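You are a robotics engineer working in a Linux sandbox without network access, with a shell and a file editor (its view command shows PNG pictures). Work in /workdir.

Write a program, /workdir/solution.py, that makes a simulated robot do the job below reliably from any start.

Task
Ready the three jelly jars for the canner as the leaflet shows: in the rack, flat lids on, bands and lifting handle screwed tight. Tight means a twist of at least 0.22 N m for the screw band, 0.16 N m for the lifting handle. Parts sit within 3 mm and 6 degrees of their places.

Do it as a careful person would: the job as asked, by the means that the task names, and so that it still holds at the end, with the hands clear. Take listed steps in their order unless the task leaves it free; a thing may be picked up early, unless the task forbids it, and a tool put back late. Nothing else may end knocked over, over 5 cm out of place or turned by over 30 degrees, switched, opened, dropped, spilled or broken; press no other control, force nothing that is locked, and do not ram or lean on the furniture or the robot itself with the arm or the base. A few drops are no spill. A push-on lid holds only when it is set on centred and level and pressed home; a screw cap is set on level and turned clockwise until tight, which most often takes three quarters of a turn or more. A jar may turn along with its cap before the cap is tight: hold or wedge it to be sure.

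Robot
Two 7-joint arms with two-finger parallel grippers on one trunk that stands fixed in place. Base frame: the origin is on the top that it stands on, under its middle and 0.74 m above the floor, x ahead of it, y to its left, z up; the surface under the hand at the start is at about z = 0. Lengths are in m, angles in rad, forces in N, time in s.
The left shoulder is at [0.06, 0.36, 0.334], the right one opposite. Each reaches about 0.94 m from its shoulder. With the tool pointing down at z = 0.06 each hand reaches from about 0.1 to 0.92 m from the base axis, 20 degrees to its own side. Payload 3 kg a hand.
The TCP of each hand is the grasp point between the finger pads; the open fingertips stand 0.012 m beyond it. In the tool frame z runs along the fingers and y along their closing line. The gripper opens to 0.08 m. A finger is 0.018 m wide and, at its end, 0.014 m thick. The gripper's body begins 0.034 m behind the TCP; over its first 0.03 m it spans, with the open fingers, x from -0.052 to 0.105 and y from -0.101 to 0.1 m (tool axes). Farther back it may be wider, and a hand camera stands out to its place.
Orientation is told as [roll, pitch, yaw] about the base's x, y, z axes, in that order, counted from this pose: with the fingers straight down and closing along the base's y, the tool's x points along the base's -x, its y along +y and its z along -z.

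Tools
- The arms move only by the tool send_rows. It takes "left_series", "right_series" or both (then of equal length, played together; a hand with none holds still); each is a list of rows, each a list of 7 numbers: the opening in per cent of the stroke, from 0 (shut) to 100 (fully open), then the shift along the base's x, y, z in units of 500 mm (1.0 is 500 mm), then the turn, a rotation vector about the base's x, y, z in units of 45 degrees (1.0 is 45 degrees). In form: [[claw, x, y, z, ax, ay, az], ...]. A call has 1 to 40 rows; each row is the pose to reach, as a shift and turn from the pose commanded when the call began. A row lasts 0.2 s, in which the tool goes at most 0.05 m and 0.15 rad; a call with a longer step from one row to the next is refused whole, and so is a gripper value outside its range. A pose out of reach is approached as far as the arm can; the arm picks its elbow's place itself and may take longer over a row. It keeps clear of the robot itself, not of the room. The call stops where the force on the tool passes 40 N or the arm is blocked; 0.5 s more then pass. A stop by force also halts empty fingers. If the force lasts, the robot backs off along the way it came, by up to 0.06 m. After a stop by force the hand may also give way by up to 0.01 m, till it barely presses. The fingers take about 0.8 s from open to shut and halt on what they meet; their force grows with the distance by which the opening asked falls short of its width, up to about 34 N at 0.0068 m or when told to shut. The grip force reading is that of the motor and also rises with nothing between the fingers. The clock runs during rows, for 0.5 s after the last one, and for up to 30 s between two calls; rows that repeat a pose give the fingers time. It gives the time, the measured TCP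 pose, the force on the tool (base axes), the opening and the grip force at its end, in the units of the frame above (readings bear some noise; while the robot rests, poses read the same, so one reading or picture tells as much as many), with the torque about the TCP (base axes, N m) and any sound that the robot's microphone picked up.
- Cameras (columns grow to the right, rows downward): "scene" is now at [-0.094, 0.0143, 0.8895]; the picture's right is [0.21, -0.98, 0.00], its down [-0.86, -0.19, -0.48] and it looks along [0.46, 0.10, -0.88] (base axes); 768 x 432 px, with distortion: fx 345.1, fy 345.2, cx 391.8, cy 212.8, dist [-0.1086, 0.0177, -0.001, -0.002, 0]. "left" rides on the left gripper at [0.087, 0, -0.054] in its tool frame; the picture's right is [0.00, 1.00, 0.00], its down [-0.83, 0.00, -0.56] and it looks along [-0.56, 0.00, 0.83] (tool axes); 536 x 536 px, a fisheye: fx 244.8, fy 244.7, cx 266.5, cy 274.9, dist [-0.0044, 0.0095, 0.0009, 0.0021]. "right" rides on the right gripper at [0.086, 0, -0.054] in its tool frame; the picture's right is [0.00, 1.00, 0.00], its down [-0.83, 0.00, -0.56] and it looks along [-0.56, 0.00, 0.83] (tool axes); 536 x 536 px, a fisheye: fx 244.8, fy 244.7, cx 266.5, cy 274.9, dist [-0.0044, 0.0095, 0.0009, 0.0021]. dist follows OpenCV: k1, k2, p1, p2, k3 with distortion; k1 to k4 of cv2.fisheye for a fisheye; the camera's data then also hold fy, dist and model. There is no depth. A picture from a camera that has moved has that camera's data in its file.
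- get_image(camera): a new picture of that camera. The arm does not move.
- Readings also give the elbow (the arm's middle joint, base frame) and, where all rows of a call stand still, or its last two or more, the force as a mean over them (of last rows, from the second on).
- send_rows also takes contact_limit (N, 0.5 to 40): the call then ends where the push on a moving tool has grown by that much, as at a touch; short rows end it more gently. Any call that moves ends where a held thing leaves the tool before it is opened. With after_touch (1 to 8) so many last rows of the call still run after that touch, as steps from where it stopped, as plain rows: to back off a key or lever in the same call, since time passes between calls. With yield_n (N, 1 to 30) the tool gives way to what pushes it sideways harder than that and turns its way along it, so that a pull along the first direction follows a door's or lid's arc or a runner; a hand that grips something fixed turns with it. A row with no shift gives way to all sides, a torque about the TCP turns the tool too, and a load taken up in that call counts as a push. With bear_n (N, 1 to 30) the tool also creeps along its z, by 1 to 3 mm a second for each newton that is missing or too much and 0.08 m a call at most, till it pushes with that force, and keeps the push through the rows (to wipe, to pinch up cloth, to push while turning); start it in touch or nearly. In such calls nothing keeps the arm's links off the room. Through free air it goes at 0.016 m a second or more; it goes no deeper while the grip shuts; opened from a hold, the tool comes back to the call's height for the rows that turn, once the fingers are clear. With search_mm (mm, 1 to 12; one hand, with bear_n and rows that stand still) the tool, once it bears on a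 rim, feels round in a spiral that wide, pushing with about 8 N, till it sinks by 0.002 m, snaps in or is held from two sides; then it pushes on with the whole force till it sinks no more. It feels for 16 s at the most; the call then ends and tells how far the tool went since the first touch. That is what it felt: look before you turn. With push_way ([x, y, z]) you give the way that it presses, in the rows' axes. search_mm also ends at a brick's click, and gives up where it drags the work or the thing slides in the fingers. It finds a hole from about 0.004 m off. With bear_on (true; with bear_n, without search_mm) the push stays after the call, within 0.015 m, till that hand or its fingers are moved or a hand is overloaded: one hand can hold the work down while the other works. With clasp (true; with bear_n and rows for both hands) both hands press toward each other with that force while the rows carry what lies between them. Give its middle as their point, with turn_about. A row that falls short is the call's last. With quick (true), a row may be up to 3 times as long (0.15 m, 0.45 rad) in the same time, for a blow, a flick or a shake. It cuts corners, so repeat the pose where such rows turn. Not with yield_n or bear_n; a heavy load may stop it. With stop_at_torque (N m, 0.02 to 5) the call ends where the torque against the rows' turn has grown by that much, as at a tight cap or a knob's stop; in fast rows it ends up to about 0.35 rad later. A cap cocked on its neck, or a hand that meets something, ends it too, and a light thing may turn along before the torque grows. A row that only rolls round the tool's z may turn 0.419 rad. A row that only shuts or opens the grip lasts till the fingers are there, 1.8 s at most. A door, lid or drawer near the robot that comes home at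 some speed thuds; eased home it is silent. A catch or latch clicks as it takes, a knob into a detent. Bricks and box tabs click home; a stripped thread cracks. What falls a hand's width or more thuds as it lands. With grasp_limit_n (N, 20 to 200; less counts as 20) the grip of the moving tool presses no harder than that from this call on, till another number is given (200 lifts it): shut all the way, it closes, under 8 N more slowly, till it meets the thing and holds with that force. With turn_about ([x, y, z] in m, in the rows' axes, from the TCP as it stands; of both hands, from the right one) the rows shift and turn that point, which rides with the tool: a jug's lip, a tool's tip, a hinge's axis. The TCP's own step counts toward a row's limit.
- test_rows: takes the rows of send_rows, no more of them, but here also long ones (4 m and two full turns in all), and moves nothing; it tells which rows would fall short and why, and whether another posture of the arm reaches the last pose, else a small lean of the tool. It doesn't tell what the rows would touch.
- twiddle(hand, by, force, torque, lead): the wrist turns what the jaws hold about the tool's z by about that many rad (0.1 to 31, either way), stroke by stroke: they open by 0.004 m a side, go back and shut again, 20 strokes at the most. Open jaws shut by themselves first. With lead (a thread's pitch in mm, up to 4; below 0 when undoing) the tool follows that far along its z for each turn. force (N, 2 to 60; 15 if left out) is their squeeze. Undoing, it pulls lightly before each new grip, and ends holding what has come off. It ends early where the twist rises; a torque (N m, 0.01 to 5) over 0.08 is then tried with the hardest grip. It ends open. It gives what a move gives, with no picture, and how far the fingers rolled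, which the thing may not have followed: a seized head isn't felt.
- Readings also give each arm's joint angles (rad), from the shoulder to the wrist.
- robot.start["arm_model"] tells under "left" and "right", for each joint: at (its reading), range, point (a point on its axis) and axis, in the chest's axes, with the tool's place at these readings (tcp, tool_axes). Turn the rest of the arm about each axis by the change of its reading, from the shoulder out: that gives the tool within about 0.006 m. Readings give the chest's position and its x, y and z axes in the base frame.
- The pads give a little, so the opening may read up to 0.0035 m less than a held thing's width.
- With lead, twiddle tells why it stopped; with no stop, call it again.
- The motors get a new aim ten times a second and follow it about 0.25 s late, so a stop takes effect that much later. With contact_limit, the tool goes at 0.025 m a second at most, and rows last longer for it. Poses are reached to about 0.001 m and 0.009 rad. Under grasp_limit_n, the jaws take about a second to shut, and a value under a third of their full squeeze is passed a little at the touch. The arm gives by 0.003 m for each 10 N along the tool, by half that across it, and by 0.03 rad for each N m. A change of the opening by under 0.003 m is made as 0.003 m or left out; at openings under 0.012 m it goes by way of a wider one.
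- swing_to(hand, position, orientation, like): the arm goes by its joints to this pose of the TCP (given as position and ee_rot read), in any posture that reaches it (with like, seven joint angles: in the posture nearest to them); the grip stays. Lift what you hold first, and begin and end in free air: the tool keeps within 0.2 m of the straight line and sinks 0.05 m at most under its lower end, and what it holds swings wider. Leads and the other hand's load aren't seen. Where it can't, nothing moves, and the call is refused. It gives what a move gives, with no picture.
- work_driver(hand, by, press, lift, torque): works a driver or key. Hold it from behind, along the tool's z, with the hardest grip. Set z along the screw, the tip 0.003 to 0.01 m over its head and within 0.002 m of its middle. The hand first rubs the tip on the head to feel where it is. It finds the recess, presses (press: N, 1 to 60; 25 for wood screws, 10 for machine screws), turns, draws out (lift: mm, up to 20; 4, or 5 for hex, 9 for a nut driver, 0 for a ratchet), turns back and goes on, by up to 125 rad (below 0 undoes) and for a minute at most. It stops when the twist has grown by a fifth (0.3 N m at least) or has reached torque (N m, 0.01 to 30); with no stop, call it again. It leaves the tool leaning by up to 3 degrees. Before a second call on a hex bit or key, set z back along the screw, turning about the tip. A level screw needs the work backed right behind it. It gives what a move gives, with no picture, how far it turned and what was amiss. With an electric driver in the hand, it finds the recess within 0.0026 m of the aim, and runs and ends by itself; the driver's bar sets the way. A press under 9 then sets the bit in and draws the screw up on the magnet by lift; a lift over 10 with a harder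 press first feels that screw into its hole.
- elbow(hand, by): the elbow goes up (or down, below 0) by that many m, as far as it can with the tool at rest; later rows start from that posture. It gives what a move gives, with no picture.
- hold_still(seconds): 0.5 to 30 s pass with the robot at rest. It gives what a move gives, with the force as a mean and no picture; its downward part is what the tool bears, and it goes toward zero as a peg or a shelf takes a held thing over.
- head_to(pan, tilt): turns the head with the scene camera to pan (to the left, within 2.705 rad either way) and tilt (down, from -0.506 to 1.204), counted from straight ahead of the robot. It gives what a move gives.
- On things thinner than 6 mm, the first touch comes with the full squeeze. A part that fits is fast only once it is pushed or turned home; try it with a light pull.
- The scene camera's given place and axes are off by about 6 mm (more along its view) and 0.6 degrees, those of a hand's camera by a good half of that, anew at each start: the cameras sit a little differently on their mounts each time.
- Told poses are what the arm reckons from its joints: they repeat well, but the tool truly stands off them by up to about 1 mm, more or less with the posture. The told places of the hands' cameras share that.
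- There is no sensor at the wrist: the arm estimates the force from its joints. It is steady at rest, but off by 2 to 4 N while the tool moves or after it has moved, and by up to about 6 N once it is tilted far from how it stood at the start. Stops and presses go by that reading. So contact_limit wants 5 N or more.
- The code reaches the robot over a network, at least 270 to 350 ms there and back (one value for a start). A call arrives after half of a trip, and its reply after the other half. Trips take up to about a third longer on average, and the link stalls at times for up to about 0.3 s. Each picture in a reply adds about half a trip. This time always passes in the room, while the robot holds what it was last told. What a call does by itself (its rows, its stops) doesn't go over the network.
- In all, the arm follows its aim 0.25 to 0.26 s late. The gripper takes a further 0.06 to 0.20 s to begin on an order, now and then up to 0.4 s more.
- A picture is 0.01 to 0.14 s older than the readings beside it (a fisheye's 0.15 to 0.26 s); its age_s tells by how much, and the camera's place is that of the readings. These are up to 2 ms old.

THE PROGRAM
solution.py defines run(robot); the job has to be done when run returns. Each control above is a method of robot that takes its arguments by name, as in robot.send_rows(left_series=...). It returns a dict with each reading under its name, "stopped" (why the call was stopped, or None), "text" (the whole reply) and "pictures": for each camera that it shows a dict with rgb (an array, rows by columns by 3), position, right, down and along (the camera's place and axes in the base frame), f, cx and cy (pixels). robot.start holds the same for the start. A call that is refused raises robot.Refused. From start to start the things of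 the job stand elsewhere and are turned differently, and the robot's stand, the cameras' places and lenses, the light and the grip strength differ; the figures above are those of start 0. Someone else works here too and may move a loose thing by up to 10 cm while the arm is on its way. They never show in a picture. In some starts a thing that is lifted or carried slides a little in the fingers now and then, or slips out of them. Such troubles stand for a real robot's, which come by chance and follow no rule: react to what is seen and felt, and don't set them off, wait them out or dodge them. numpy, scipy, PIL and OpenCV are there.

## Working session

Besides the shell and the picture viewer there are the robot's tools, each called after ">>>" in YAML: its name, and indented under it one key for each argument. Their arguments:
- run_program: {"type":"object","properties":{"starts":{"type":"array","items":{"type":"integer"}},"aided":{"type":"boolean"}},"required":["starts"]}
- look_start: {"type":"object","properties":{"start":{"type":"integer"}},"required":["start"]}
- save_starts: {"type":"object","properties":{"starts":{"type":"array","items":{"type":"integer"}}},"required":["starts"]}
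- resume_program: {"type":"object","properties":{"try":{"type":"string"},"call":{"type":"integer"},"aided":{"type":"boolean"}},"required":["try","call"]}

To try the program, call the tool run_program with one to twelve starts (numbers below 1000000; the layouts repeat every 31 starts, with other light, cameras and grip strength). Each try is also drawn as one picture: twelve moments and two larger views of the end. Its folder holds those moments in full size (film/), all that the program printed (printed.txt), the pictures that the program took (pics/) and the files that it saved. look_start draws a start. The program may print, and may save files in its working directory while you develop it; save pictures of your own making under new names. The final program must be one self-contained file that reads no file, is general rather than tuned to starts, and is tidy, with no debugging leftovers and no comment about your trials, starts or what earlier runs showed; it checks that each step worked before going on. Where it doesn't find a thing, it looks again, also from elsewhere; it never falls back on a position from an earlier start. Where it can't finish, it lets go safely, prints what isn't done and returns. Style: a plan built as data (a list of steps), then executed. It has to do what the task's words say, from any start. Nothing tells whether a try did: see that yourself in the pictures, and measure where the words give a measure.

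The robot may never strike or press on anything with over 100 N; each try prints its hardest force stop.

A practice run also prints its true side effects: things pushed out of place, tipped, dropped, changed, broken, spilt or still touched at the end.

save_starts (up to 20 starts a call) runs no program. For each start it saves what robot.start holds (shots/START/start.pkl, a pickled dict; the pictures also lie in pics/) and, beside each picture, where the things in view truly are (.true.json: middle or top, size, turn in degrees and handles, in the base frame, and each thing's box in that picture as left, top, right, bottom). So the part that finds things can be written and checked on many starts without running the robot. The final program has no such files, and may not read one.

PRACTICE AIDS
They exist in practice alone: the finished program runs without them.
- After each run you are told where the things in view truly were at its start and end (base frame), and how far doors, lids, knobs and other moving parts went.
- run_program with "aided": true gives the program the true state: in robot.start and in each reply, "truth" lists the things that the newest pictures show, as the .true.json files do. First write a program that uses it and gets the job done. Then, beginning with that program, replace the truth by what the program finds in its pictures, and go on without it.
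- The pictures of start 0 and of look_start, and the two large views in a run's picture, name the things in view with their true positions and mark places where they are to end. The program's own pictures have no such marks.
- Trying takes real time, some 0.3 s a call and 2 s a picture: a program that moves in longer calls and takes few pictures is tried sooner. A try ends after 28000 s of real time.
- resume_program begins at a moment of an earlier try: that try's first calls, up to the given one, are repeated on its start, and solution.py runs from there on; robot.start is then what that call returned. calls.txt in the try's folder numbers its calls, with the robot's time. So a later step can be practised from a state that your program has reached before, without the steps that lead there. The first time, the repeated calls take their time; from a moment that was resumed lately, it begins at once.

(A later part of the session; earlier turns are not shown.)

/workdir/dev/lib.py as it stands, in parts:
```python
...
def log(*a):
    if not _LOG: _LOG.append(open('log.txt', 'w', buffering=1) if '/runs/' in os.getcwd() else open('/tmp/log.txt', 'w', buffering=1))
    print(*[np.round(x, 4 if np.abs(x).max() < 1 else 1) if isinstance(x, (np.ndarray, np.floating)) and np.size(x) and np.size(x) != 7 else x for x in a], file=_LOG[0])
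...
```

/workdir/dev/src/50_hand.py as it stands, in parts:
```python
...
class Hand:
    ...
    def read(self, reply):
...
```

```bash
cd /workdir; cat > /tmp/h2.py <<'E'
import re,glob,ast
for f in sorted(glob.glob('/workdir/runs/029_*/log.txt')):
    L=open(f,errors='ignore').read().split('\n'); shown=-99
    for i,l in enumerate(L):
        m=re.match(r'\s+#(\d+) (\w) ([\d.]+) (\[.*?\]) (\[.*?\]) F .* w ([\d.]+) ([\d.-]+) q',l)
        if m and float(m[6])>0.02 and float(m[7])>15 and ast.literal_eval(m[4])[2]>0.3 and i>shown+8:
            shown=i; print('==',f[14:25]); j=max(k for k in range(i) if L[k].startswith('route'))
            for x in L[j-1:j+7]:
                if x.startswith(('route','  #')) and 'picture' not in x: print(re.sub(r' F .* q',' q',x).replace(', ',',')[:150])
E
python3 /tmp/h2.py | head -90
```

```text
== 029_start33
  #464 l 925.8 [0.4258,0.1007,0.1067] [0.0,0.37,-1.178] q [0.51,0.27,0.16,2.33,-0.28,0.89,-0.29] 
route left [0.3614 0.1991 0.1958] [ 0.44  0.34  0.27  2.16 -0.37  1.83 -3.29] 2
  #465 l 929.4 [0.4448,0.2087,0.3447] [-0.923,0.367,-2.777] q [0.52,-0.01,0.17,2.14,-0.63,1.78,-1.78] 
  #466 l 932.5 [0.3609,0.1992,0.1958] [0.0,-1.187,2.096] q [0.43,0.34,0.28,2.16,-0.37,1.83,-3.29] 
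== 029_start35
  #113 l 276.0 [0.3785,0.6153,0.1281] [0.007,0.068,1.049] q [-0.7,0.02,0.02,2.66,0.04,0.52,0.34] 
route left [0.3242 0.235  0.1277] [-0.73  0.27  1.3   2.59  2.62 -0.47 -0.03] 2
  #114 l 278.4 [0.5707,0.6838,0.3187] [-0.601,-0.4,1.447] q [-0.6,0.01,0.1,2.35,0.7,0.1,0.15] 
  #115 l 280.4 [0.6073,0.6975,0.4223] [-0.935,-0.447,1.779] q [-0.55,0.01,0.14,2.19,1.05,-0.11,0.05] 
  #116 l 282.3 [0.6108,0.6908,0.5013] [-1.166,-0.351,2.087] q [-0.5,0.0,0.19,2.04,1.38,-0.34,-0.04] 
  #117 l 286.5 [0.3239,0.2348,0.1275] [0.0,0.066,2.091] q [-0.73,0.28,1.31,2.59,2.6,-0.48,-0.01] 
== 029_start35
  #509 l 1069.1 [0.3623,0.2032,0.2086] [0.007,-0.7,-2.363] q [-0.09,-0.19,0.3,2.64,0.66,1.22,-2.58] 
route left [0.4127 0.5924 0.1031] [-0.04  0.36 -0.32  2.31 -0.54  1.1  -0.49] 2
  #510 l 1072.2 [0.3861,0.4112,0.3113] [-0.616,0.007,-1.796] q [0.11,-0.26,-0.15,2.38,-0.19,1.62,-1.77] 
  #511 l 1075.0 [0.4129,0.593,0.1029] [0.002,0.786,-0.52] q [-0.07,0.36,-0.3,2.31,-0.55,1.1,-0.49] 
  #513 l 1077.3 [0.412,0.5916,0.0301] [0.002,0.786,-0.522] q [-0.09,0.55,-0.28,2.26,-0.54,0.96,-0.43] 
== 029_start36
  #310 l 652.0 [0.2098,-0.3328,0.1062] [0.009,-0.379,-3.082] q [0.59,1.13,0.97,1.42,-0.56,1.06,-1.54] 
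route left [ 0.1583 -0.0679  0.1053] [ 0.51  0.35  0.73  2.37  0.07  0.84 -2.48] 2
  #311 l 656.5 [0.5644,-0.2614,0.5099] [0.738,0.337,-3.093] q [0.23,0.55,0.85,1.35,-0.28,0.63,-2.23] 
  #312 l 660.0 [0.1588,-0.0682,0.1055] [0.003,-0.438,2.622] q [0.47,0.35,0.76,2.38,0.06,0.84,-2.47] 
  #314 l 662.5 [0.1581,-0.068,0.0319] [-0.002,-0.433,2.613] q [0.57,0.56,0.63,2.34,-0.1,0.69,-2.4] 
== 029_start38
  #274 l 532.5 [0.2334,-0.3356,0.1098] [-0.068,-0.22,-2.4] q [0.51,1.19,1.09,1.47,-0.89,1.03,-0.72] 
route left [ 0.159  -0.043   0.1082] [ 0.04  0.53  1.21  2.45 -0.56  0.89 -2.48] 2
  #275 l 536.8 [0.4396,-0.246,0.326] [0.388,0.19,2.974] q [0.03,0.66,1.16,1.74,-0.7,0.75,-1.95] 
  #276 l 538.9 [0.1589,-0.0426,0.1082] [0.003,-0.299,2.096] q [0.03,0.54,1.21,2.45,-0.56,0.9,-2.47] 
  #278 l 541.3 [0.1591,-0.0434,0.0347] [-0.002,-0.298,2.091] q [0.25,0.68,0.94,2.4,-0.76,0.79,-2.37] 
== 029_start38
  #302 l 591.5 [0.1612,-0.0473,0.102] [0.002,-0.004,2.089] q [-0.12,0.58,1.29,2.58,-1.02,0.66,-2.16] 
route left [ 0.3293 -0.0532  0.1375] [ 0.29  0.23  0.68  2.42 -0.27  0.56 -2.48] 2
  #303 l 594.0 [0.591,-0.1145,0.454] [0.084,0.85,2.583] q [-0.22,0.23,0.97,1.9,-0.67,0.3,-2.52] 
  #304 l 596.0 [0.3287,-0.0525,0.1372] [0.002,0.003,2.62] q [0.27,0.23,0.7,2.42,-0.28,0.56,-2.47] 
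== 029_start38
  #377 l 733.0 [0.5488,0.2309,0.1128] [-0.267,0.178,-0.569] q [0.19,0.35,0.02,2.18,0.24,0.88,-0.51] ['stops so far: 1,the hardest at 40 N']
route left [ 0.3592 -0.0201  0.1966] [ 0.86  0.82  0.13  1.34 -0.16  2.24 -3.18] 3
  #378 l 737.6 [0.478,0.183,0.2622] [-0.272,0.035,-1.812] q [0.24,-0.04,0.16,2.26,0.01,1.19,-1.42] ['stops so far: 1,the hardest at 40 N']
  #379 l 739.6 [0.2036,-0.1025,0.4197] [-0.209,-0.11,-2.503] q [0.75,-0.15,0.42,1.97,0.22,1.49,-1.39] ['stops so far: 1,the hardest at 40 N']
  #380 l 743.1 [0.3595,-0.02,0.1965] [0.003,-1.258,2.099] q [0.82,0.83,0.19,1.34,-0.17,2.25,-3.15] ['stops so far: 1,the hardest at 40 N']
== 029_start40
  #349 r 693.3 [0.4094,0.0502,0.1161] [-0.131,0.78,2.367] q [1.24,0.42,-0.18,2.16,-0.96,0.92,-0.61] ['stops so far: 1,the hardest at 40 N']
route right [ 0.4861 -0.4195  0.1229] [-0.15  0.08  0.02  2.61 -0.17  0.49 -2.59] 5
  #350 r 699.7 [0.4313,0.1555,0.2554] [-0.248,0.586,2.983] q [1.06,0.21,-0.09,2.13,-0.93,0.47,-1.31] ['stops so far: 1,the hardest at 40 N']
  #351 r 701.9 [0.482,-0.2232,0.3177] [-0.136,0.522,1.36] q [0.99,-0.18,-0.46,2.29,-0.57,1.33,-0.63] ['stops so far: 1,the hardest at 40 N']
  #352 r 703.5 [0.3956,-0.3394,0.365] [0.258,0.289,1.068] q [0.84,-0.55,-0.63,2.37,-0.3,1.63,-0.64] ['stops so far: 1,the hardest at 40 N']
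  #353 r 706.6 [0.5171,-0.4251,0.1465] [0.164,0.092,2.368] q [0.01,0.09,-0.12,2.5,-0.31,0.6,-2.21] ['stops so far: 1,the hardest at 40 N']
  #354 r 708.1 [0.4865,-0.42,0.1235] [0.084,0.003,2.615] q [-0.04,0.08,-0.09,2.61,-0.15,0.49,-2.61] ['stops so far: 1,the hardest at 40 N']
== 029_start40
  #378 r 758.0 [0.4816,-0.4264,0.106] [0.002,0.927,-2.114] q [-0.78,0.23,0.36,2.57,1.38,0.86,0.46] ['stops so far: 1,the hardest at 40 N']
route right [ 0.3078 -0.0624  0.1984] [ 0.84  0.04 -0.04  2.36  0.16  1.29 -2.94] 3
  #379 r 763.8 [0.5378,-0.4969,0.2709] [0.321,-0.27,-0.323] q [-0.5,-0.16,0.17,2.49,0.62,0.63,-0.53] ['stops so far: 1,the hardest at 40 N']
  #380 r 765.9 [0.3061,-0.0097,0.3261] [0.62,-0.213,0.738] q [0.14,-0.51,0.57,2.59,1.05,1.13,-0.7] ['stops so far: 1,the hardest at 40 N']
  #381 r 769.9 [0.3075,-0.0625,0.198] [-0.004,-0.557,-2.616] q [0.6,0.04,0.2,2.36,0.15,1.28,-2.94] ['stops so far: 1,the hardest at 40 N']
== 029_start41
  #43 r 77.7 [0.3261,0.3778,0.1286] [0.0,0.066,-2.351] q [0.8,1.14,0.79,1.06,-0.81,1.16,-2.4] 
route right [0.4039 0.1907 0.1281] [ 0.87  0.55  0.16  1.87 -0.2   0.69 -2.24] 2
  #44 r 79.8 [0.5976,0.2938,0.4381] [-0.335,0.672,-2.857] q [0.62,0.65,0.4,1.18,-0.47,0.64,-2.42] 
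  #45 r 81.9 [0.4037,0.1908,0.1285] [0.0,0.073,-2.878] q [0.84,0.55,0.19,1.87,-0.23,0.69,-2.22] 
== 029_start41
  #331 l 651.2 [0.3811,0.4722,0.1019] [0.002,0.909,2.342] q [-1.16,0.07,0.5,2.82,1.46,0.88,0.34] 
route left [0.3562 0.2031 0.1939] [-0.23 -0.11  0.48  2.58  0.54  1.26 -2.71] 3
  #332 l 653.1 [0.3991,0.4317,0.1154] [-0.519,0.791,1.454] q [-1.09,0.05,0.54,2.79,1.34,0.92,-0.06] 
  #333 l 657.7 [0.623,0.5694,0.4685] [0.225,-0.757,-0.602] q [-0.95,-0.18,0.48,2.1,0.9,0.77,-1.5] 
  #334 l 660.4 [0.356,0.2025,0.1939] [-0.002,-0.702,-2.62] q [-0.22,-0.11,0.47,2.58,0.53,1.26,-2.71] 
== 029_start49
  #350 l 687.2 [0.5531,0.345,0.1017] [-0.003,0.426,-0.531] q [0.04,0.41,0.05,2.12,-0.23,1.02,-0.28] 
route left [ 0.3521 -0.0167  0.194 ] [ 0.85  0.64  0.12  1.58 -0.13  1.97 -3.18] 3
  #351 l 691.9 [0.553,0.2433,0.3462] [0.164,0.619,-0.721] q [0.31,0.19,0.08,1.78,-0.37,1.71,-0.34] 
  #352 l 694.3 [0.2866,-0.0511,0.4128] [-0.136,0.196,-2.351] q [0.67,-0.18,0.42,2.02,-0.07,1.48,-1.25] 
  #353 l 698.0 [0.3523,-0.0166,0.1941] [0.004,-1.047,2.096] q [0.86,0.64,0.11,1.58,-0.12,1.97,-3.18] 
== 029_start49
route left [ 0.2701 -0.0187  0.1911] [ 0.75 -0.11  0.32  2.6   0.06  0.64  1.02] 2
  #355 l 703.3 [0.5822,-0.0766,0.5795] [0.55,-0.208,-1.874] q [0.49,0.08,0.22,1.55,-0.08,0.93,-1.08] 
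  #356 l 707.3 [0.2699,-0.018,0.1908] [0.003,-0.002,0.0] q [0.71,-0.11,0.36,2.6,0.06,0.64,1.02] 
== 029_start49
route left [ 0.2725 -0.0147  0.1911] [ 0.83 -0.11  0.23  2.61  0.04  0.64  1.02] 2
  #367 l 731.8 [0.5857,-0.0713,0.5779] [0.557,-0.19,-1.87] q [0.52,0.07,0.18,1.56,-0.09,0.93,-1.08] 
  #368 l 735.8 [0.2726,-0.0146,0.1914] [0.005,0.001,-0.005] q [0.73,-0.11,0.33,2.61,0.06,0.65,1.01] 
== 029_start49
route left [ 0.2722 -0.0153  0.1911] [ 0.81 -0.11  0.25  2.61  0.05  0.64  1.02] 2
  #379 l 760.2 [0.5849,-0.0719,0.5788] [0.557,-0.19,-1.874] q [0.52,0.07,0.19,1.56,-0.09,0.93,-1.08] 
  #380 l 764.2 [0.2725,-0.0154,0.1911] [0.005,0.004,-0.002] q [0.73,-0.11,0.34,2.61,0.06,0.65,1.01] 
== 029_start49
route left [ 0.272  -0.0153  0.1911] [ 0.81 -0.11  0.25  2.61  0.05  0.64  1.02] 2
  #391 l 789.2 [0.5848,-0.0721,0.5788] [0.55,-0.195,-1.876] q [0.52,0.07,0.18,1.56,-0.08,0.94,-1.09] 
  #392 l 793.1 [0.2716,-0.0151,0.1912] [0.002,0.0,0.002] q [0.73,-0.12,0.33,2.61,0.06,0.64,1.01] 
== 029_start49
route left [ 0.2719 -0.0149  0.1911] [ 0.82 -0.11  0.24  2.61  0.05  0.64  1.02] 2Exception ignored on flushing sys.stdout:
BrokenPipeError: [Errno 32] Broken pipe
```

```bash
cd /workdir; for s in 33 34 35 36 38 40 41 45 49 60; do n=$(grep -an "stops so far: 1" runs/029_start$s/log.txt | head -1 | cut -d: -f1); [ -n "$n" ] && { echo "== $s"; sed -n "$((n-3)),$((n+1))p" runs/029_start$s/log.txt | sed 's/ q \[[^]]*\]//; s/, /,/g; s/  */ /g' | cut -c1-250; }; done; for s in 33 36 40 49; do echo "=== $s"; for n in $(grep -an "TROUBLE.*\(band\|jar\)" runs/029_start$s/log.txt | cut -d: -f1); do echo "--"; sed -n "$((n-80)),${n}p" runs/029_start$s/log.txt | grep -av "option\|jar ways\|picture\|rack\|route\|found [jlh]" | tail -10 | sed 's/ q \[[^]]*\]//; s/, /,/g; s/  */ /g' | cut -c1-170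; done; done
```

```text
== 38
 turned 7.99 [('band',[0.328,-0.056,0.062],-177.0,0),('jar',[0.328,-0.056,0.034],179.0,0),('rack',[0.354,-0.01,0.013],-91.0,0)]
 #335 l 657.3 [0.3277,-0.0558,0.067] [0.0,-0.005,-1.817] F [-4.5,4.9,19.8] Tz 0.13 w 0.0551 23.7 
 #336 l 659.2 [0.3278,-0.0559,0.0669] [0.0,-0.007,-1.817] F [-5.6,6.6,24.9] Tz 0.13 w 0.0551 23.4 
 #337 l 660.6 [0.3277,-0.0561,0.0671] [0.0,-0.009,-1.792] F [-1.2,0.5,2.3] Tz 0.13 w 0.0551 24.0 ['stops so far: 1,the hardest at 40 N','stopped in row 1 (left hand): the force on the tool passed its limit at 40 N (the readings are from after the sto
 #338 l 662.6 [0.3277,-0.056,0.0672] [0.0,-0.007,-2.094] F [0.3,-2.1,0.8] Tz 0.03 w 0.0551 23.2 ['stops so far: 1,the hardest at 40 N']
== 40
 #227 r 432.6 [0.2785,-0.0176,0.0718] [0.0,0.007,-1.909] F [-1.7,1.2,11.0] Tz 0.07 w 0.0547 27.1 
 #228 r 435.2 [0.2785,-0.0165,0.0691] [-0.004,0.0,1.874] F [-1.4,3.9,9.3] Tz -0.09 w 0.0545 26.7 
 turned 7.70 [('band',[0.279,-0.017,0.062],-153.0,0),('jar',[0.279,-0.017,0.034],158.0,0),('rack',[0.303,-0.062,0.013],-91.0,0)]
 #229 r 437.1 [0.2788,-0.0164,0.0676] [-0.002,-0.002,1.874] F [0.4,2.5,0.6] Tz -0.07 w 0.0545 26.2 ['stops so far: 1,the hardest at 40 N','stopped in row 5 (right hand): the force on the tool passed its limit at 40 N (the readings are from after the 
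 #230 r 438.9 [0.2789,-0.0159,0.0675] [0.0,-0.002,1.873] F [-4.6,-4.8,25.8] Tz -0.11 w 0.0545 26.6 ['stops so far: 1,the hardest at 40 N']
=== 33
--
 #134 l 277.8 [0.3245,0.1454,0.0758] [0.002,0.002,-1.044] F [-0.3,1.0,-0.6] Tz 0.11 w 0.0528 31.4 
 ERR jar over its place [-0.3 -0.9 0.1] tilt 0.2 true 0 [0.325,0.146,0.064] 95.0
 #135 l 283.3 [0.3258,0.1451,0.0457] [-0.002,0.0,-1.044] F [-0.4,0.9,5.8] Tz 0.01 w 0.0528 32.0 
 high -0.0
 #136 l 285.9 [0.3255,0.145,0.0457] [0.002,0.002,-1.046] F [1.3,0.4,1.2] Tz 0.06 w 0.0669 0.1 
 #137 l 287.6 [0.3246,0.1457,0.0829] [0.002,0.0,-1.046] F [-0.7,-0.4,0.3] Tz 0.02 w 0.0669 0.1 
 #138 l 288.9 [0.3245,0.1458,0.103] [0.0,0.002,-1.044] F [0.3,0.5,0.1] Tz 0.08 w 0.0669 0.0 
 placed? jar off [ 0.9117 -0.4333] moved [-0.0755 -0.0461] score 0.31 tipped 0.31 tilt 0.8
 ERR jar [-0.1 -0.3 0. ] tilt 0.0 true 0 [0.326,0.145,0.034] 95.0
TROUBLE the jar does not sit in its place 
=== 36
--
 placed? band off [-0.7 1.1] moved [-0.7 1.1] score 0.69 tipped 0.76 tilt 1.6
 ERR band [ 0. -1.5 0. ] tilt 0.0 true 0 [0.329,-0.017,0.062] 57.0
STEP screw band onto jar 3
PLAN band [ 0.2109 -0.3322 0.015 ] tilt 19 2
PLAN band [ 0.2109 -0.3322 0.015 ] tilt 19 None
 #273 l 558.5 [0.3295,-0.0193,0.1381] [0.0,-0.002,-2.36] F [0.7,-1.1,0.7] Tz 0.05 w 0.0764 0.1 
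 #274 l 561.5 [0.2325,-0.3316,0.0995] [-0.004,-0.36,-3.096] F [-1.4,0.0,0.9] Tz 0.01 w 0.0764 0.0 
 #275 l 562.7 [0.2323,-0.3308,0.089] [0.006,-0.359,-3.1] F [-1.2,0.3,0.0] Tz -0.04 w 0.0764 0.1 
 near band [-2.2 -0.5] [0.5 0. 1.6] [ 0.2836 -0.5381] 0.38
TROUBLE the band is not where it was seen 
--
 found band [ 0.212 -0.3316 0.0169] tilt 20 0.82 apart 0.000
STEP screw band onto jar 3
PLAN band [ 0.2119 -0.3315 0.0167] tilt 20 2
PLAN band [ 0.2119 -0.3315 0.0167] tilt 20 None
 #287 r 597.6 [0.4403,-0.5606,0.3401] [0.0,0.0,1.565] F [-0.3,0.1,-0.1] Tz 0.0 w 0.0672 0.0 
 #288 l 600.3 [0.4575,-0.0393,0.2522] [-0.159,-0.079,-2.557] F [-1.3,-0.3,0.6] Tz 0.1 w 0.0764 0.0 
 #289 l 602.8 [0.2347,-0.3309,0.0988] [-0.004,-0.351,-3.109] F [0.7,0.7,0.5] Tz 0.13 w 0.0764 0.2 
 #290 l 604.1 [0.2337,-0.331,0.0887] [0.005,-0.361,-3.117] F [-0.2,-0.1,1.6] Tz 0.08 w 0.0764 0.1 
 near band [-0.9 -1.5] [-0.0876 -0.1376 -0.0949] [-0.3 -1. ] 0.37
TROUBLE the band is not where it was seen 
=== 40
--
 #245 r 462.8 [0.2798,-0.0136,0.0671] [-0.002,-0.009,0.749] F [-2.0,-7.5,27.7] Tz 0.31 w 0.0545 27.1 ['stops so far: 1,the hardest at 40 N']
 #246 r 464.6 [0.2791,-0.0138,0.0673] [-0.002,-0.008,0.744] F [-0.4,1.7,1.0] Tz 0.06 w 0.0545 26.2 ['stops so far: 1,the hardest at 40 N']
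 #247 r 466.0 [0.2792,-0.0138,0.0673] [-0.002,-0.008,0.744] F [-0.3,1.6,1.0] Tz 0.07 w 0.0695 0.2 ['stops so far: 1,the hardest at 40 N']
 #248 r 467.6 [0.2791,-0.0144,0.1373] [-0.002,-0.008,0.744] F [0.2,3.5,2.2] Tz 0.02 w 0.0695 0.0 ['stops so far: 1,the hardest at 40 N']
 placed? band off [-0.2323 -0.735 ] moved [-0.2323 -0.735 ] score 0.69 tipped 0.70 tilt 1.1
 ERR band [-0.1 0.5 0. ] tilt 0.0 true 0 [0.279,-0.015,0.062] 144.0
STEP screw band onto jar 3
PLAN band [ 0.2243 -0.391 0.0154] tilt 19 2
PLAN band [ 0.2243 -0.391 0.0154] tilt 19 None
TROUBLE there is no room to grasp a band 
=== 49
--
 found band [ 0.4098 -0.0139 0.0615] tilt 4 0.88 apart 0.003
 found band [ 0.3309 -0.0601 0.0611] tilt 4 0.85 apart 0.002
 found band [ 0.4072 -0.0121 0.0614] tilt 3 0.75 apart 0.003
 found band [ 0.3282 -0.0562 0.0607] tilt 2 0.75 apart 0.003
 found band [0.3279 0.0376 0.0597] tilt 4 0.56 apart 0.095
 placed? band off [-1.1 3.8] moved [ 0.9 -2.5] score 0.72 tipped 0.72 tilt 0.3
 ERR band [-0.2 2.1 0. ] tilt 0.0 true 0 [0.329,0.033,0.062] -21.0
 ERR band [-0.2 2.1 0. ] tilt 0.0 true 0 [0.329,0.033,0.062] -21.0
 found band [0.4114 0.0052 0.0156] tilt 3 0.36 apart 0.051
TROUBLE no band shows on the table 
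```

```bash
cd /workdir; pkill -f 'free -m'; wc -l dev/src/*; cat /tmp/ed.py; cat dev/build.py; cat dev/src/00_head.py dev/src/05_const.py dev/src/10_geometry.py
```

```text
    10 dev/src/00_head.py
    10 dev/src/05_const.py
   141 dev/src/10_geometry.py
   131 dev/src/20_arm.py
   140 dev/src/30_camera.py
   148 dev/src/32_fit.py
    99 dev/src/34_rack.py
    98 dev/src/35_table.py
   259 dev/src/36_things.py
   271 dev/src/40_world.py
   373 dev/src/50_hand.py
   511 dev/src/60_job.py
    38 dev/src/devlog.py
  2229 total
def sub(f,a,b,c=1):
    p='/workdir/dev/src/'+f; s=open(p).read(); assert a in s,(f,a); open(p,'w').write(s.replace(a,b,c))
def between(f,a,b,new):
    p='/workdir/dev/src/'+f; s=open(p).read(); i=s.index(a); j=s.index(b,i+1) if b else len(s); open(p,'w').write(s[:i]+new+s[j:])
import sys,glob,re,os
# build.py out [final] [extra files...]
out=sys.argv[1]; final='final' in sys.argv[2:]
extra=[a for a in sys.argv[2:] if a.endswith('.py')]
skip=[a[1:] for a in sys.argv[2:] if a.startswith('-')]
src=''
for f in sorted(glob.glob('/workdir/dev/src/[0-9]*.py')):
    if any(os.path.basename(f).startswith(s) for s in skip): continue
    src+=open(f).read()
    if f.endswith('00_head.py') and not final: src+=open('/workdir/dev/src/devlog.py').read()
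for f in extra: src+=open(f).read()
if final:
    src='\n'.join(l for l in src.split('\n') if not l.rstrip().endswith('# dev'))
    src=src.replace(' as why:',':')
open(out,'w').write(src.rstrip('\n')+'\n')
"""Ready three jelly jars for the canner: into the rack, lids on, bands and lifting handle tight."""

from collections import namedtuple
from functools import cached_property

import cv2
import numpy as np
from scipy.optimize import least_squares
from scipy.spatial.transform import Rotation

# --------------------------------------------------------------------------- sizes (m)

STROKE = 0.08
ROW_SHIFT, ROW_TURN = 0.5, np.pi / 4.0
FELT_CHROMA = (-0.08, -0.33)
RACK_RADIUS, RACK_FLOOR, CUP_SPREAD, CUP_RIM, HOLE_SPREAD = 0.086, 0.003, 0.0522, 0.026, 0.0161
BOARD_TOP, PEDESTAL_TOP = 0.012, 0.027
CARRY_HEIGHT = 0.085
ARM_GIVE = 0.00033

# --------------------------------------------------------------------------- geometry

X, Y, Z = np.eye(3)
TOOL_DOWN = np.diag([-1.0, 1.0, -1.0])


def unit(v):
    v = np.asarray(v, float)
    return v / (np.linalg.norm(v, axis=-1, keepdims=True) + 1e-12)


def angle_between(a, b):
    return np.arccos(np.clip(np.sum(unit(a) * unit(b), -1), -1.0, 1.0))


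def frame(position=(0.0, 0.0, 0.0), axes=np.eye(3)):
    """Homogeneous transform(s) from a position and a matrix whose columns are the axes."""
    position, axes = np.asarray(position, float), np.asarray(axes, float)
    out = np.zeros(np.broadcast_shapes(position.shape[:-1], axes.shape[:-2]) + (4, 4))
    out[..., :3, :3], out[..., :3, 3], out[..., 3, 3] = axes, position, 1.0
    return out


def inverse(pose):
    back = np.swapaxes(pose[..., :3, :3], -1, -2)
    return frame(-(back @ pose[..., :3, 3:])[..., 0], back)


def carry(pose, points):
    """Points (n, 3) of a frame, or of a stack of frames, in the parent frame."""
    return np.asarray(points, float) @ np.swapaxes(pose[..., :3, :3], -1, -2) + pose[..., None, :3, 3]


def spin(axis, angle, through=(0.0, 0.0, 0.0)):
    """Transform(s) that turn by angle about the line through a point along a unit axis."""
    x, y, z = axis
    cross = np.array([[0.0, -z, y], [z, 0.0, -x], [-y, x, 0.0]])
    angle = np.asarray(angle, float)[..., None, None]
    axes = np.eye(3) + np.sin(angle) * cross + (1.0 - np.cos(angle)) * (cross @ cross)
    through = np.asarray(through, float)
    return frame(through - axes @ through, axes)


def shifted(pose, by):
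    return frame(by) @ pose


def level_pose(x, y, yaw):
    return shifted(spin(Z, yaw), (x, y, 0.0))


def along(position, axis):
    """The frame at a position whose z is the given axis, turned as little as possible."""
    axis = unit(axis)
    hinge = np.cross(Z, axis)
    hinge = unit(hinge) if np.linalg.norm(hinge) > 1e-9 else X
    return shifted(spin(hinge, angle_between(Z, axis)), position)


def facing(pose, y):
    """The same place and z axis, with the y axis as near as may be to the given direction."""
    x = np.cross(y, pose[:3, 2])
    x = unit(x) if np.linalg.norm(x) > 1e-6 else pose[:3, 0]
    return frame(pose[:3, 3], np.stack([x, np.cross(pose[:3, 2], x), pose[:3, 2]], -1))


def backed(poses, by):
    """Tool pose(s) drawn back along the fingers."""
    return poses @ frame(-by * Z)


def tilt_of(poses):
    return angle_between(poses[..., :3, 2], Z)


def twist(start, goal):
    """Shift and rotation vector, in the parent's axes, that lead from one pose to another."""
    return goal[:3, 3] - start[:3, 3], Rotation.from_matrix(goal[:3, :3] @ start[:3, :3].T).as_rotvec()


def nudge(change):
    """The transform of six numbers: a shift and a rotation vector."""
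    return frame(change[:3], Rotation.from_rotvec(change[3:]).as_matrix())


def ring(radius, height, count):
    angle = np.linspace(0.0, 2.0 * np.pi, count, endpoint=False)
    return np.stack([radius * np.cos(angle), radius * np.sin(angle), np.full(count, height)], -1)


def circle(count):
    return np.linspace(-np.pi, np.pi, count, endpoint=False)


def grid(*axes):
    return np.stack(np.meshgrid(*axes, indexing="ij"), -1).reshape(-1, len(axes))


class Solid:
    """A box (three half sizes) or a cylinder along z (radius and half height), with rounded edges."""

    def __init__(self, pose, half, rounding=0.0):
        self.pose, self.half, self.rounding = pose, np.asarray(half, float), rounding
        self.bound = np.linalg.norm(self.half) + rounding

    def distance(self, points):
        local = np.abs((points - self.pose[:3, 3]) @ self.pose[:3, :3])
        if len(self.half) == 2:
            local = np.stack([np.hypot(local[..., 0], local[..., 1]), local[..., 2]], -1)
        local = local - self.half
        outside = np.sqrt(np.sum(np.maximum(local, 0.0) ** 2, -1))
        return outside + np.minimum(local.max(-1), 0.0) - self.rounding


def block(low, high):
    low, high = np.asarray(low, float), np.asarray(high, float)
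    return Solid(frame((low + high) / 2.0), (high - low) / 2.0)


def capsule(a, b, radius):
    return Solid(along((a + b) / 2.0, b - a), (0.0, np.linalg.norm(b - a) / 2.0), radius)


def swollen(solids, by):
    return [Solid(solid.pose, solid.half, solid.rounding + by) for solid in solids]


def clearance(points, solids, radii=0.0, most=0.08):
    """Least distance (up to most) of each set of balls, points[..., ball, xyz], from the solids."""
    least = np.full(points.shape[:-2], most)
    if least.size:
        flat = points.reshape(-1, 3)
        low, high = flat.min(0), flat.max(0)
        reach = most + np.max(radii)
        for solid in solids:
            centre = solid.pose[:3, 3]
            if np.linalg.norm(centre - np.clip(centre, low, high)) < solid.bound + reach:
                least = np.minimum(least, (solid.distance(points) - radii).min(-1))
    return least
```

```bash
cd /workdir; cat dev/src/50_hand.py
```

```text
# --------------------------------------------------------------------------- one arm at work

Move = namedtuple("Move", "cost hand way q opening grip", defaults=[None])

ROLL_STEP = 0.2


def lifted(poses, points):
    """Pose(s) raised, if need be, till the given points of the tool frame are at carrying height."""
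    short = CARRY_HEIGHT - carry(poses, points)[..., 2].min(-1)
    return shifted(poses, np.maximum(short, 0.0)[..., None] * Z)


def find_path(start, goal, advance):
    """Grows a tree from each end till they meet. advance(a, b) tells how far the straight way is clear."""
    chance, trees = np.random.default_rng(0), ([[start]], [[goal]])
    for tries in range(400):
        spread = 0.25 + tries / 500.0 if tries else 0.0
        target = start + chance.random() * (goal - start) + spread * chance.normal(size=len(start))
        for tree in trees[::(-1) ** tries]:
            branch = min(tree, key=lambda branch: np.linalg.norm(branch[-1] - target))
            target = advance(branch[-1], target)
            tree.append(branch + [target])
        if trees[0][-1][-1] is trees[1][-1][-1]:
            path, ahead = [start], trees[0][-1][1:] + trees[1][-1][-2::-1]
            while ahead:
                last = next((k for k in range(len(ahead) - 1, 0, -1) if advance(path[-1], ahead[k]) is ahead[k]), 0)
                path, ahead = path + [ahead[last]], ahead[last + 1:]
            return path[1:]
    return None


class Hand:
    """Moves one arm clear of everything known, and keeps its last readings."""

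    def __init__(self, robot, side, world):
        self.robot, self.side, self.world = robot, side, world
        self.chain = Chain(robot.start["arm_model"][side], np.array(robot.start["chest position"]))
        self.other = None
        self.opening = STROKE
        self.held, self.held_width = None, 0.0
        self.grip = None
        self.read(robot.start)
        self.rest, self.parked = self.q, False
        self.mount = inverse(self.pose) @ camera_pose(robot.start["pictures"][side])
        self.felt, self.calibrated = None, False
        self.refused = []

    def read(self, reply):
        side = self.side
        axes = Rotation.from_euler("xyz", reply[side + "_ee_rot"]).as_matrix() @ TOOL_DOWN
        self.pose = frame(reply[side + "_position"], axes)
        self.q = np.array(reply[side + "_joint angles"], float)
        self.width, self.squeeze = reply[side + "_grip_width"], reply[side + "_grip_force"]
        self.push = reply[side + "_force"][2]
        self.stopped, self.clock = reply["stopped"], reply["clock"]
        log_reply(side, reply)  # dev

    def command(self, control, **arguments):
        """Calls the robot, and notices if what the hand held is gone."""
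        self.read(control(**arguments))
        self.parked = False
        if self.held and self.width < self.held_width - 0.008:
            name, self.held = self.held.kind.name, None
            raise Trouble(f"the {name} is no longer between the fingers")

    def outline(self):
        """Points of the gripper and of what it holds, in the tool frame."""
        points = hand_points(max(self.width, self.opening))[0]
        return np.vstack([points, carry(self.grip, self.held.kind.points())]) if self.held else points

    # ---- planning

    def obstacle(self):
        """The arm as the other one has to reckon with it: it is parked before that moves, unless it holds something."""
        if self.held:
            return self.chain.solids(self.q) + self.held.kind.solids(self.pose @ self.grip)
        return self.chain.solids(self.rest)

    def surroundings(self, without=()):
        return self.world.solids(without) + swollen(self.other.obstacle(), 0.015)

    def column(self):
        return swollen(self.chain.column(), 0.028)

    def arm_gap(self, q, solids):
        """The room that the links have, beyond the distance that the robot keeps from itself."""
        balls, radii = self.chain.place(q)[1], self.chain.radii
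        others = solids + swollen(self.other.obstacle(), 0.036)
        return np.minimum(clearance(balls, others, radii), clearance(balls[..., 8:, :], self.column(), radii[8:] + 0.02))

    def tightness(self, poses, opening, without=(), slack=0.0):
        """A cost for how near the gripper comes to things at each pose; infinite where it may touch them."""
        points, margins = hand_points(opening)
        points, ground = carry(poses, points), self.world.ground()
        low = clearance(points, ground, margins, 0.005) + slack
        cost = np.where(low > 0.0004, 2.0 * (1.0 - ramp(low, 0.0, 0.005)) ** 2, np.inf)
        others = self.surroundings(without)[len(ground):] + self.column()
        near = clearance(points[low > 0.0004], others, margins, 0.015) + slack
        cost[low > 0.0004] += np.where(near > 0.0015, 5.0 * (1.0 - ramp(near, 0.0, 0.015)) ** 2, np.inf)
        return cost

    def rank(self, poses, costs, solids, last=None):
        """The poses in reach, best first, each with its best posture: (cost, pose index, q)."""
        index, q = self.chain.postures(poses, last)
        margin = self.chain.margin(q)
        index, q, margin = index[margin > 0.1], q[margin > 0.1], margin[margin > 0.1]
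        cost = (costs[index] + 8.0 * np.maximum(0.4 - margin, 0.0) + 0.5 * np.abs(q[:, 2]) + 0.4 * np.abs(q[:, 4])
                + 2.0 * np.maximum(np.abs(q[:, 2]) - 1.2, 0.0) + 3.0 * np.maximum(np.abs(q[:, 4]) - 1.5, 0.0)
                + np.abs(q - self.q) @ (0.3, 0.3, 0.3, 0.3, 0.2, 0.2, 0.1))
        for refused in self.refused:
            cost += 20.0 * (np.linalg.norm((q - refused)[:, :6], axis=1) < 0.4)
        best = np.argsort(cost)[:2500]
        index, q, gap = index[best], q[best], self.arm_gap(q[best], solids)
        cost = cost[best] + 30.0 * np.maximum(0.05 - gap, 0.0) + 50.0 * np.maximum(0.11 - self.chain.agility(q), 0.0)
        cost[gap < 0.005] = np.inf
        order = np.argsort(cost)
        first = order[np.sort(np.unique(index[order], return_index=True)[1])]
        return [(cost[k], index[k], q[k]) for k in first if np.isfinite(cost[k])]

    def follow(self, q, poses, solids):
        """The postures in which rows take the tool on through the poses, as far as the arm can go."""
        postures = []
        for pose in poses:
            q = self.chain.follow(q, pose)
            if q is None or self.chain.margin(q) < 0.06 or self.chain.agility(q) < 0.05:
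                break
            if self.arm_gap(q[None], solids)[0] < 0.0:
                break
            postures.append(q)
        return postures

    def rolled(self, q, pose, sense, solids):
        """The postures through which the upright tool can turn clockwise (sense 1) or the other way (-1)."""
        return self.follow(q, spin(Z, -sense * ROLL_STEP * np.arange(1, 28), pose[:3, 3]) @ pose, solids)[:-1]

    def plan(self, goals, costs, way_of, opening, without=()):
        """The best Move that takes the tool along the way to one of the goals and off again, or None."""
        costs = costs + self.tightness(goals, opening, without)
        best = np.argsort(costs)[:300]
        best = best[np.isfinite(costs[best])]
        if not len(best):
            return None
        ways, solids = np.stack(way_of(goals[best]), 1), self.surroundings(without)
        costs = costs[best] + 0.5 * self.tightness(ways, opening, without).max(1)
        for cost, k, q in self.rank(ways[:, 0], costs, solids)[:12]:
            if len(self.follow(q, ways[k], solids)) == len(ways[k]):
                return Move(cost, self, ways[k], q, opening)
        return None

    def spare_room(self, q, solids):
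        """For each posture, what is left beyond the margins round the hand, at the links and at the joints."""
        points = carry(self.chain.place(q)[0], self.outline())
        return np.stack([clearance(points, solids) - 0.02, clearance(points, [TRAVEL_FLOOR] + self.column()),
                         clearance(points, TRUNK), self.arm_gap(q, solids) - 0.01, 0.1 * (self.chain.margin(q) - 0.12)], -1)

    def route(self, goal):
        """Postures that lead from here to the goal, keeping the margins as far as both ends do; None if none do."""
        solids = self.surroundings()
        least = np.minimum(self.spare_room(np.array([self.q, goal]), solids).min(0), 0.0) - 0.003

        def advance(a, b):
            q = np.linspace(a, b, int(np.abs(b - a).max() / 0.06) + 3)
            clear = (self.spare_room(q, solids) > least).all(-1)
            return b if clear.all() else q[int(0.7 * np.argmin(clear))]

        return find_path(self.q, goal, advance)

    # ---- moving

    def swing(self, q, halvings=3):
        """Goes to a posture by the joints. The robot refuses some long swings, above all with a load, but not their parts."""
        pose = self.chain.place(q)[0]
        try:
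            self.command(self.robot.swing_to, hand=self.side, position=pose[:3, 3].tolist(), like=q.tolist(),
                         orientation=Rotation.from_matrix(pose[:3, :3] @ TOOL_DOWN).as_euler("xyz").tolist())
        except self.robot.Refused:
            log("REFUSED", halvings, self.q.round(2), q.round(2))  # dev
            if not halvings:
                raise
            for part in ((self.q + q) / 2.0, q):
                self.swing(part, halvings - 1)
        self.expect(pose, 0.01)

    def travel(self, q):
        """Goes through free air to a posture; tells whether there was a way."""
        route = self.route(q)
        log("route", self.side, self.chain.place(q)[0][:3, 3], q.round(2), route and len(route))  # dev
        try:
            for leg in route or ():
                for via in np.linspace(self.q, leg, int(np.abs(leg - self.q)[:6].max() / 1.4) + 2)[1:]:
                    self.swing(via)
        except self.robot.Refused:
            route = None
            self.leave_column()
        if route is None:
            self.refused.append(q)
        return route is not None

    def leave_column(self):
        """The robot starts no swing close by its own parts, so the hand goes forward from there."""
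        points, ahead = self.outline(), shifted(self.pose, 0.03 * X + 0.01 * Z)
        near = clearance(carry(self.pose, points), self.column() + self.other.column()) < 0.02
        if near and clearance(carry(ahead, points), self.world.solids()) > 0.01:
            self.glide(ahead, tolerance=0.03)

    def expect(self, pose, tolerance):
        shift, turn = twist(self.pose, pose)
        if self.stopped or np.linalg.norm(shift) > tolerance or np.linalg.norm(turn) > 0.06:
            raise Trouble(f"the {self.side} hand did not get where it was sent ({self.stopped or 'it fell short'})")

    def go_to_best(self, poses, costs, gap=0.02):
        """Travels to the best of the poses that is clear and in reach; tells whether there was one."""
        solids = self.surroundings()
        clear = clearance(carry(poses, self.outline()), swollen(solids, gap) + self.column()) > 0.0
        return any(self.travel(q) for _, _, q in self.rank(poses[clear], costs[clear], solids)[:5])

    def send(self, shifts, turns=None, **options):
        """Sends rows, given as shifts and rotation vectors from the pose last commanded."""
        turns = np.zeros_like(shifts) if turns is None else turns
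        claw = np.full((len(shifts), 1), 100.0 * self.opening / STROKE)
        rows = np.hstack([claw, shifts / ROW_SHIFT, turns / ROW_TURN])
        self.command(self.robot.send_rows, **{self.side + "_series": rows.tolist()}, **options)

    def glide(self, pose, pace=0.03, tolerance=0.004, **options):
        """Moves the tool straight to a pose, by at most pace metres a row."""
        shift, turn = twist(self.pose, pose)
        count = min(int(max(np.linalg.norm(shift) / pace, np.linalg.norm(turn) / 0.12)) + 1, 39)
        shares = np.append(np.arange(1, count + 1) / count, 1.0)[:, None]
        self.send(shares * shift, shares * turn, **options)
        self.expect(pose, tolerance)

    def line_up(self, pose, point):
        """Glides to a pose, then makes up for what the arm has missed at a point of the tool frame."""
        self.glide(pose, 0.015)
        for _ in range(3):
            miss = (carry(pose, [point]) - carry(self.pose, [point]))[0]
            log("     miss", miss * 1000)  # dev
            if np.linalg.norm(miss[:2]) > 0.0004:
                self.glide(shifted(self.pose, miss))

    def reach(self, pose):
        """Goes slowly into a grasp; a touch just short of it is near enough."""
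        try:
            self.glide(pose, 0.005, contact_limit=12.0)
        except Trouble:
            if np.linalg.norm(twist(self.pose, pose)[0]) > 0.003:
                raise
            self.glide(backed(self.pose, 0.002))

    def rise(self, by=0.0):
        """Goes straight up by that much, and in any case to carrying height."""
        self.glide(lifted(shifted(self.pose, by * Z), self.outline()), 0.025, 0.02)

    def roll(self, by, pace, **options):
        """Turns the upright tool clockwise as seen from above, or back if by is below zero; tells how far it went."""
        before, count, sense = self.pose, int(abs(by) / pace) + 1, np.sign(by)
        self.send(np.zeros((count, 3)), np.outer(np.arange(1, count + 1) / count, -by * Z), **options)
        return sense * (np.mod(turn_between(-sense * Z, before[:3, 0], self.pose[:3, 0]) + 0.3, 2.0 * np.pi) - 0.3)

    def room_to_roll(self, sense):
        return ROLL_STEP * len(self.rolled(self.q, self.pose, sense, self.world.room()))

    def bear(self, force, gap=0.0, **options):
        """Creeps down across a gap till the tool presses with that force."""
        self.send(np.zeros((int(gap / 0.0016) + 5, 3)), bear_n=force, push_way=[0.0, 0.0, -1.0], **options)

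    def sink(self, gap):
        """Lowers the load across a gap till it rests on something. Friction in the joints may stall a light push."""
        floor = self.pose[2, 3] - gap
        self.bear(9.0, gap)
        for _ in range(3):
            height = self.pose[2, 3]
            self.bear(12.0, max(height - floor, 0.0))
            if height - self.pose[2, 3] < 0.0015:
                break

    def press(self, force):
        """Sinks or rises till the arm's give makes the tool press down with that force, unless the pads slide."""
        height = self.pose[2, 3]
        for _ in range(2):
            if abs(force - self.push) > 3.0 and self.pose[2, 3] > height - 0.002:
                self.send(np.outer((0.35, 0.65, 0.85, 1.0, 1.0), ARM_GIVE * (self.push - force) * Z))

    def set_fingers(self, opening):
        if opening != self.opening:
            self.opening = opening
            self.send(np.zeros((2, 3)))

    def shut_on(self, kind, tool):
        """Closes the fingers and checks by their opening that they hold the thing."""
        self.set_fingers(0.0)
        if not -0.006 < self.width - kind.width(tool) < 0.003:
            self.set_fingers(min(self.width + 0.014, STROKE))
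            raise Trouble(f"the fingers did not close on the {kind.name}")

    def let_go(self):
        """Opens a little and draws the fingers off."""
        self.held = None
        self.set_fingers(min(self.width + 0.014, STROKE))
        self.glide(backed(self.pose, 0.04), 0.02, 0.02)

    # ---- looking

    def look(self):
        picture = self.robot.get_image(camera=self.side)["pictures"][self.side]
        keep_picture(self, picture)  # dev
        return View(picture, self.pose @ self.mount, self.pose, self.width, self.felt)

    def viewpoints(self, target, distance, headings, leans):
        """Tool poses, by heading and lean, in which the camera looks at a point from that distance."""
        sight = self.mount[:3, 3] + distance * self.mount[:3, 2]
        return frame(target) @ spin(Z, headings)[:, None] @ spin(Y, leans) @ frame(axes=TOOL_DOWN) @ frame(-sight)

    def look_from(self, target, distance, heading, lean=0.0, leeway=0.8):
        """A picture of a point, along about the given heading; none if there is no such place."""
        headings, leans = heading + np.linspace(-leeway, leeway, 9), np.radians([-15.0, 0.0, 15.0, 30.0])
        poses = self.viewpoints(target, distance, headings, leans).reshape(-1, 4, 4)
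        costs = 1.5 * np.abs(headings - heading)[:, None] + 4.0 * np.abs(leans - lean)
        return [self.past_load(self.look())] if self.go_to_best(poses, costs.ravel()) else []

    def look_at_other(self, hiders):
        """Pictures, from different sides, of the rack and of the handle that the other hand holds over it."""
        rack, views = self.world.rack[:3, 3], []
        poses = np.concatenate([self.viewpoints(rack + 0.08 * Z, distance, circle(24), np.radians([-30.0, -15.0, 0.0]))
                                for distance in (0.26, 0.32)]).reshape(-1, 4, 4)
        eyes = (poses @ self.mount)[:, :3, 3]
        tube = carry(self.other.pose @ self.other.grip, np.linspace(-0.06, 0.03, 7)[:, None] * Z)
        costs = 20.0 * np.linalg.norm(eyes - rack, axis=1) + [20.0 * hidden(tube, eye, hiders).mean() for eye in eyes]
        while len(views) < 3 and self.go_to_best(poses, costs):
            views.append(self.look())
            costs = costs + 15.0 * (unit((eyes - rack)[:, :2]) @ unit((views[-1].eye - rack)[:2])) ** 4
        return views

    def past_load(self, view):
        """The view without the part that a held thing takes up."""
        if self.held:
            view.cover(carry(self.pose @ self.grip, self.held.kind.points()))
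        return view

    def slips(self, pitches):
        """Poses of the held thing if it has pivoted between the pads by so many degrees, or slid toward their tips."""
        return self.pose @ np.array([shifted(spin(Y, np.radians(pitch)) @ self.grip, sag * Z)
                                     for pitch in pitches for sag in (0.0, 0.007)])

    def follow_slip(self, view):
        """Notes if the held thing has slid or pivoted between the pads by more than touch can make up for."""
        kind, axes = self.held.kind, self.pose[:3, :3].T

        def between_pads(pose):
            ways = free_motions(pose, axes[1:], axes[1:2])
            ways[2, :3] = np.cross(ways[2, 3:], pose[:3, 3] - self.pose[:3, 3])
            return ways

        pose, score = best_fit([view], kind, self.slips((0.0, -12.0, 12.0, -24.0, 24.0)), motions=between_pads)
        slid = inverse(self.pose) @ pose @ inverse(self.grip)
        gross = abs(slid[2, 3]) > 0.006 or tilt_of(slid) > np.radians(13.0)
        log("     grip", kind.name, describe(self.grip), "slid", describe(slid @ frame(axes=TOOL_DOWN)), "%.2f -> %.2f" % (agreement([view], kind, self.pose @ self.grip), score))  # dev
        check(kind.name + " by touch", self.pose @ self.grip, self.pose)  # dev
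        if gross and score > max(agreement([view], kind, self.pose @ self.grip) + 0.25, kind.least_fit):
            self.grip = shifted(slid, -slid[1, 3] * Y) @ self.grip
            check(kind.name + " after SLIP", self.pose @ self.grip, self.pose)  # dev

    def park(self):
        """Waits out at its own side, with the hand high."""
        if not self.parked:
            out = np.sign(self.chain.shoulder[1])
            spots = grid((0.36, 0.44), out * np.array([0.56, 0.48, 0.4, 0.32, 0.24]), (0.34,))
            poses = frame(spots, TOOL_DOWN)[:, None] @ spin(Z, np.radians([-90.0, 0.0, 90.0]))
            self.go_to_best(poses.reshape(-1, 4, 4), np.repeat(-12.0 * np.abs(spots[:, 1]), 3), gap=0.04)
            self.rest, self.parked = self.q, True
```

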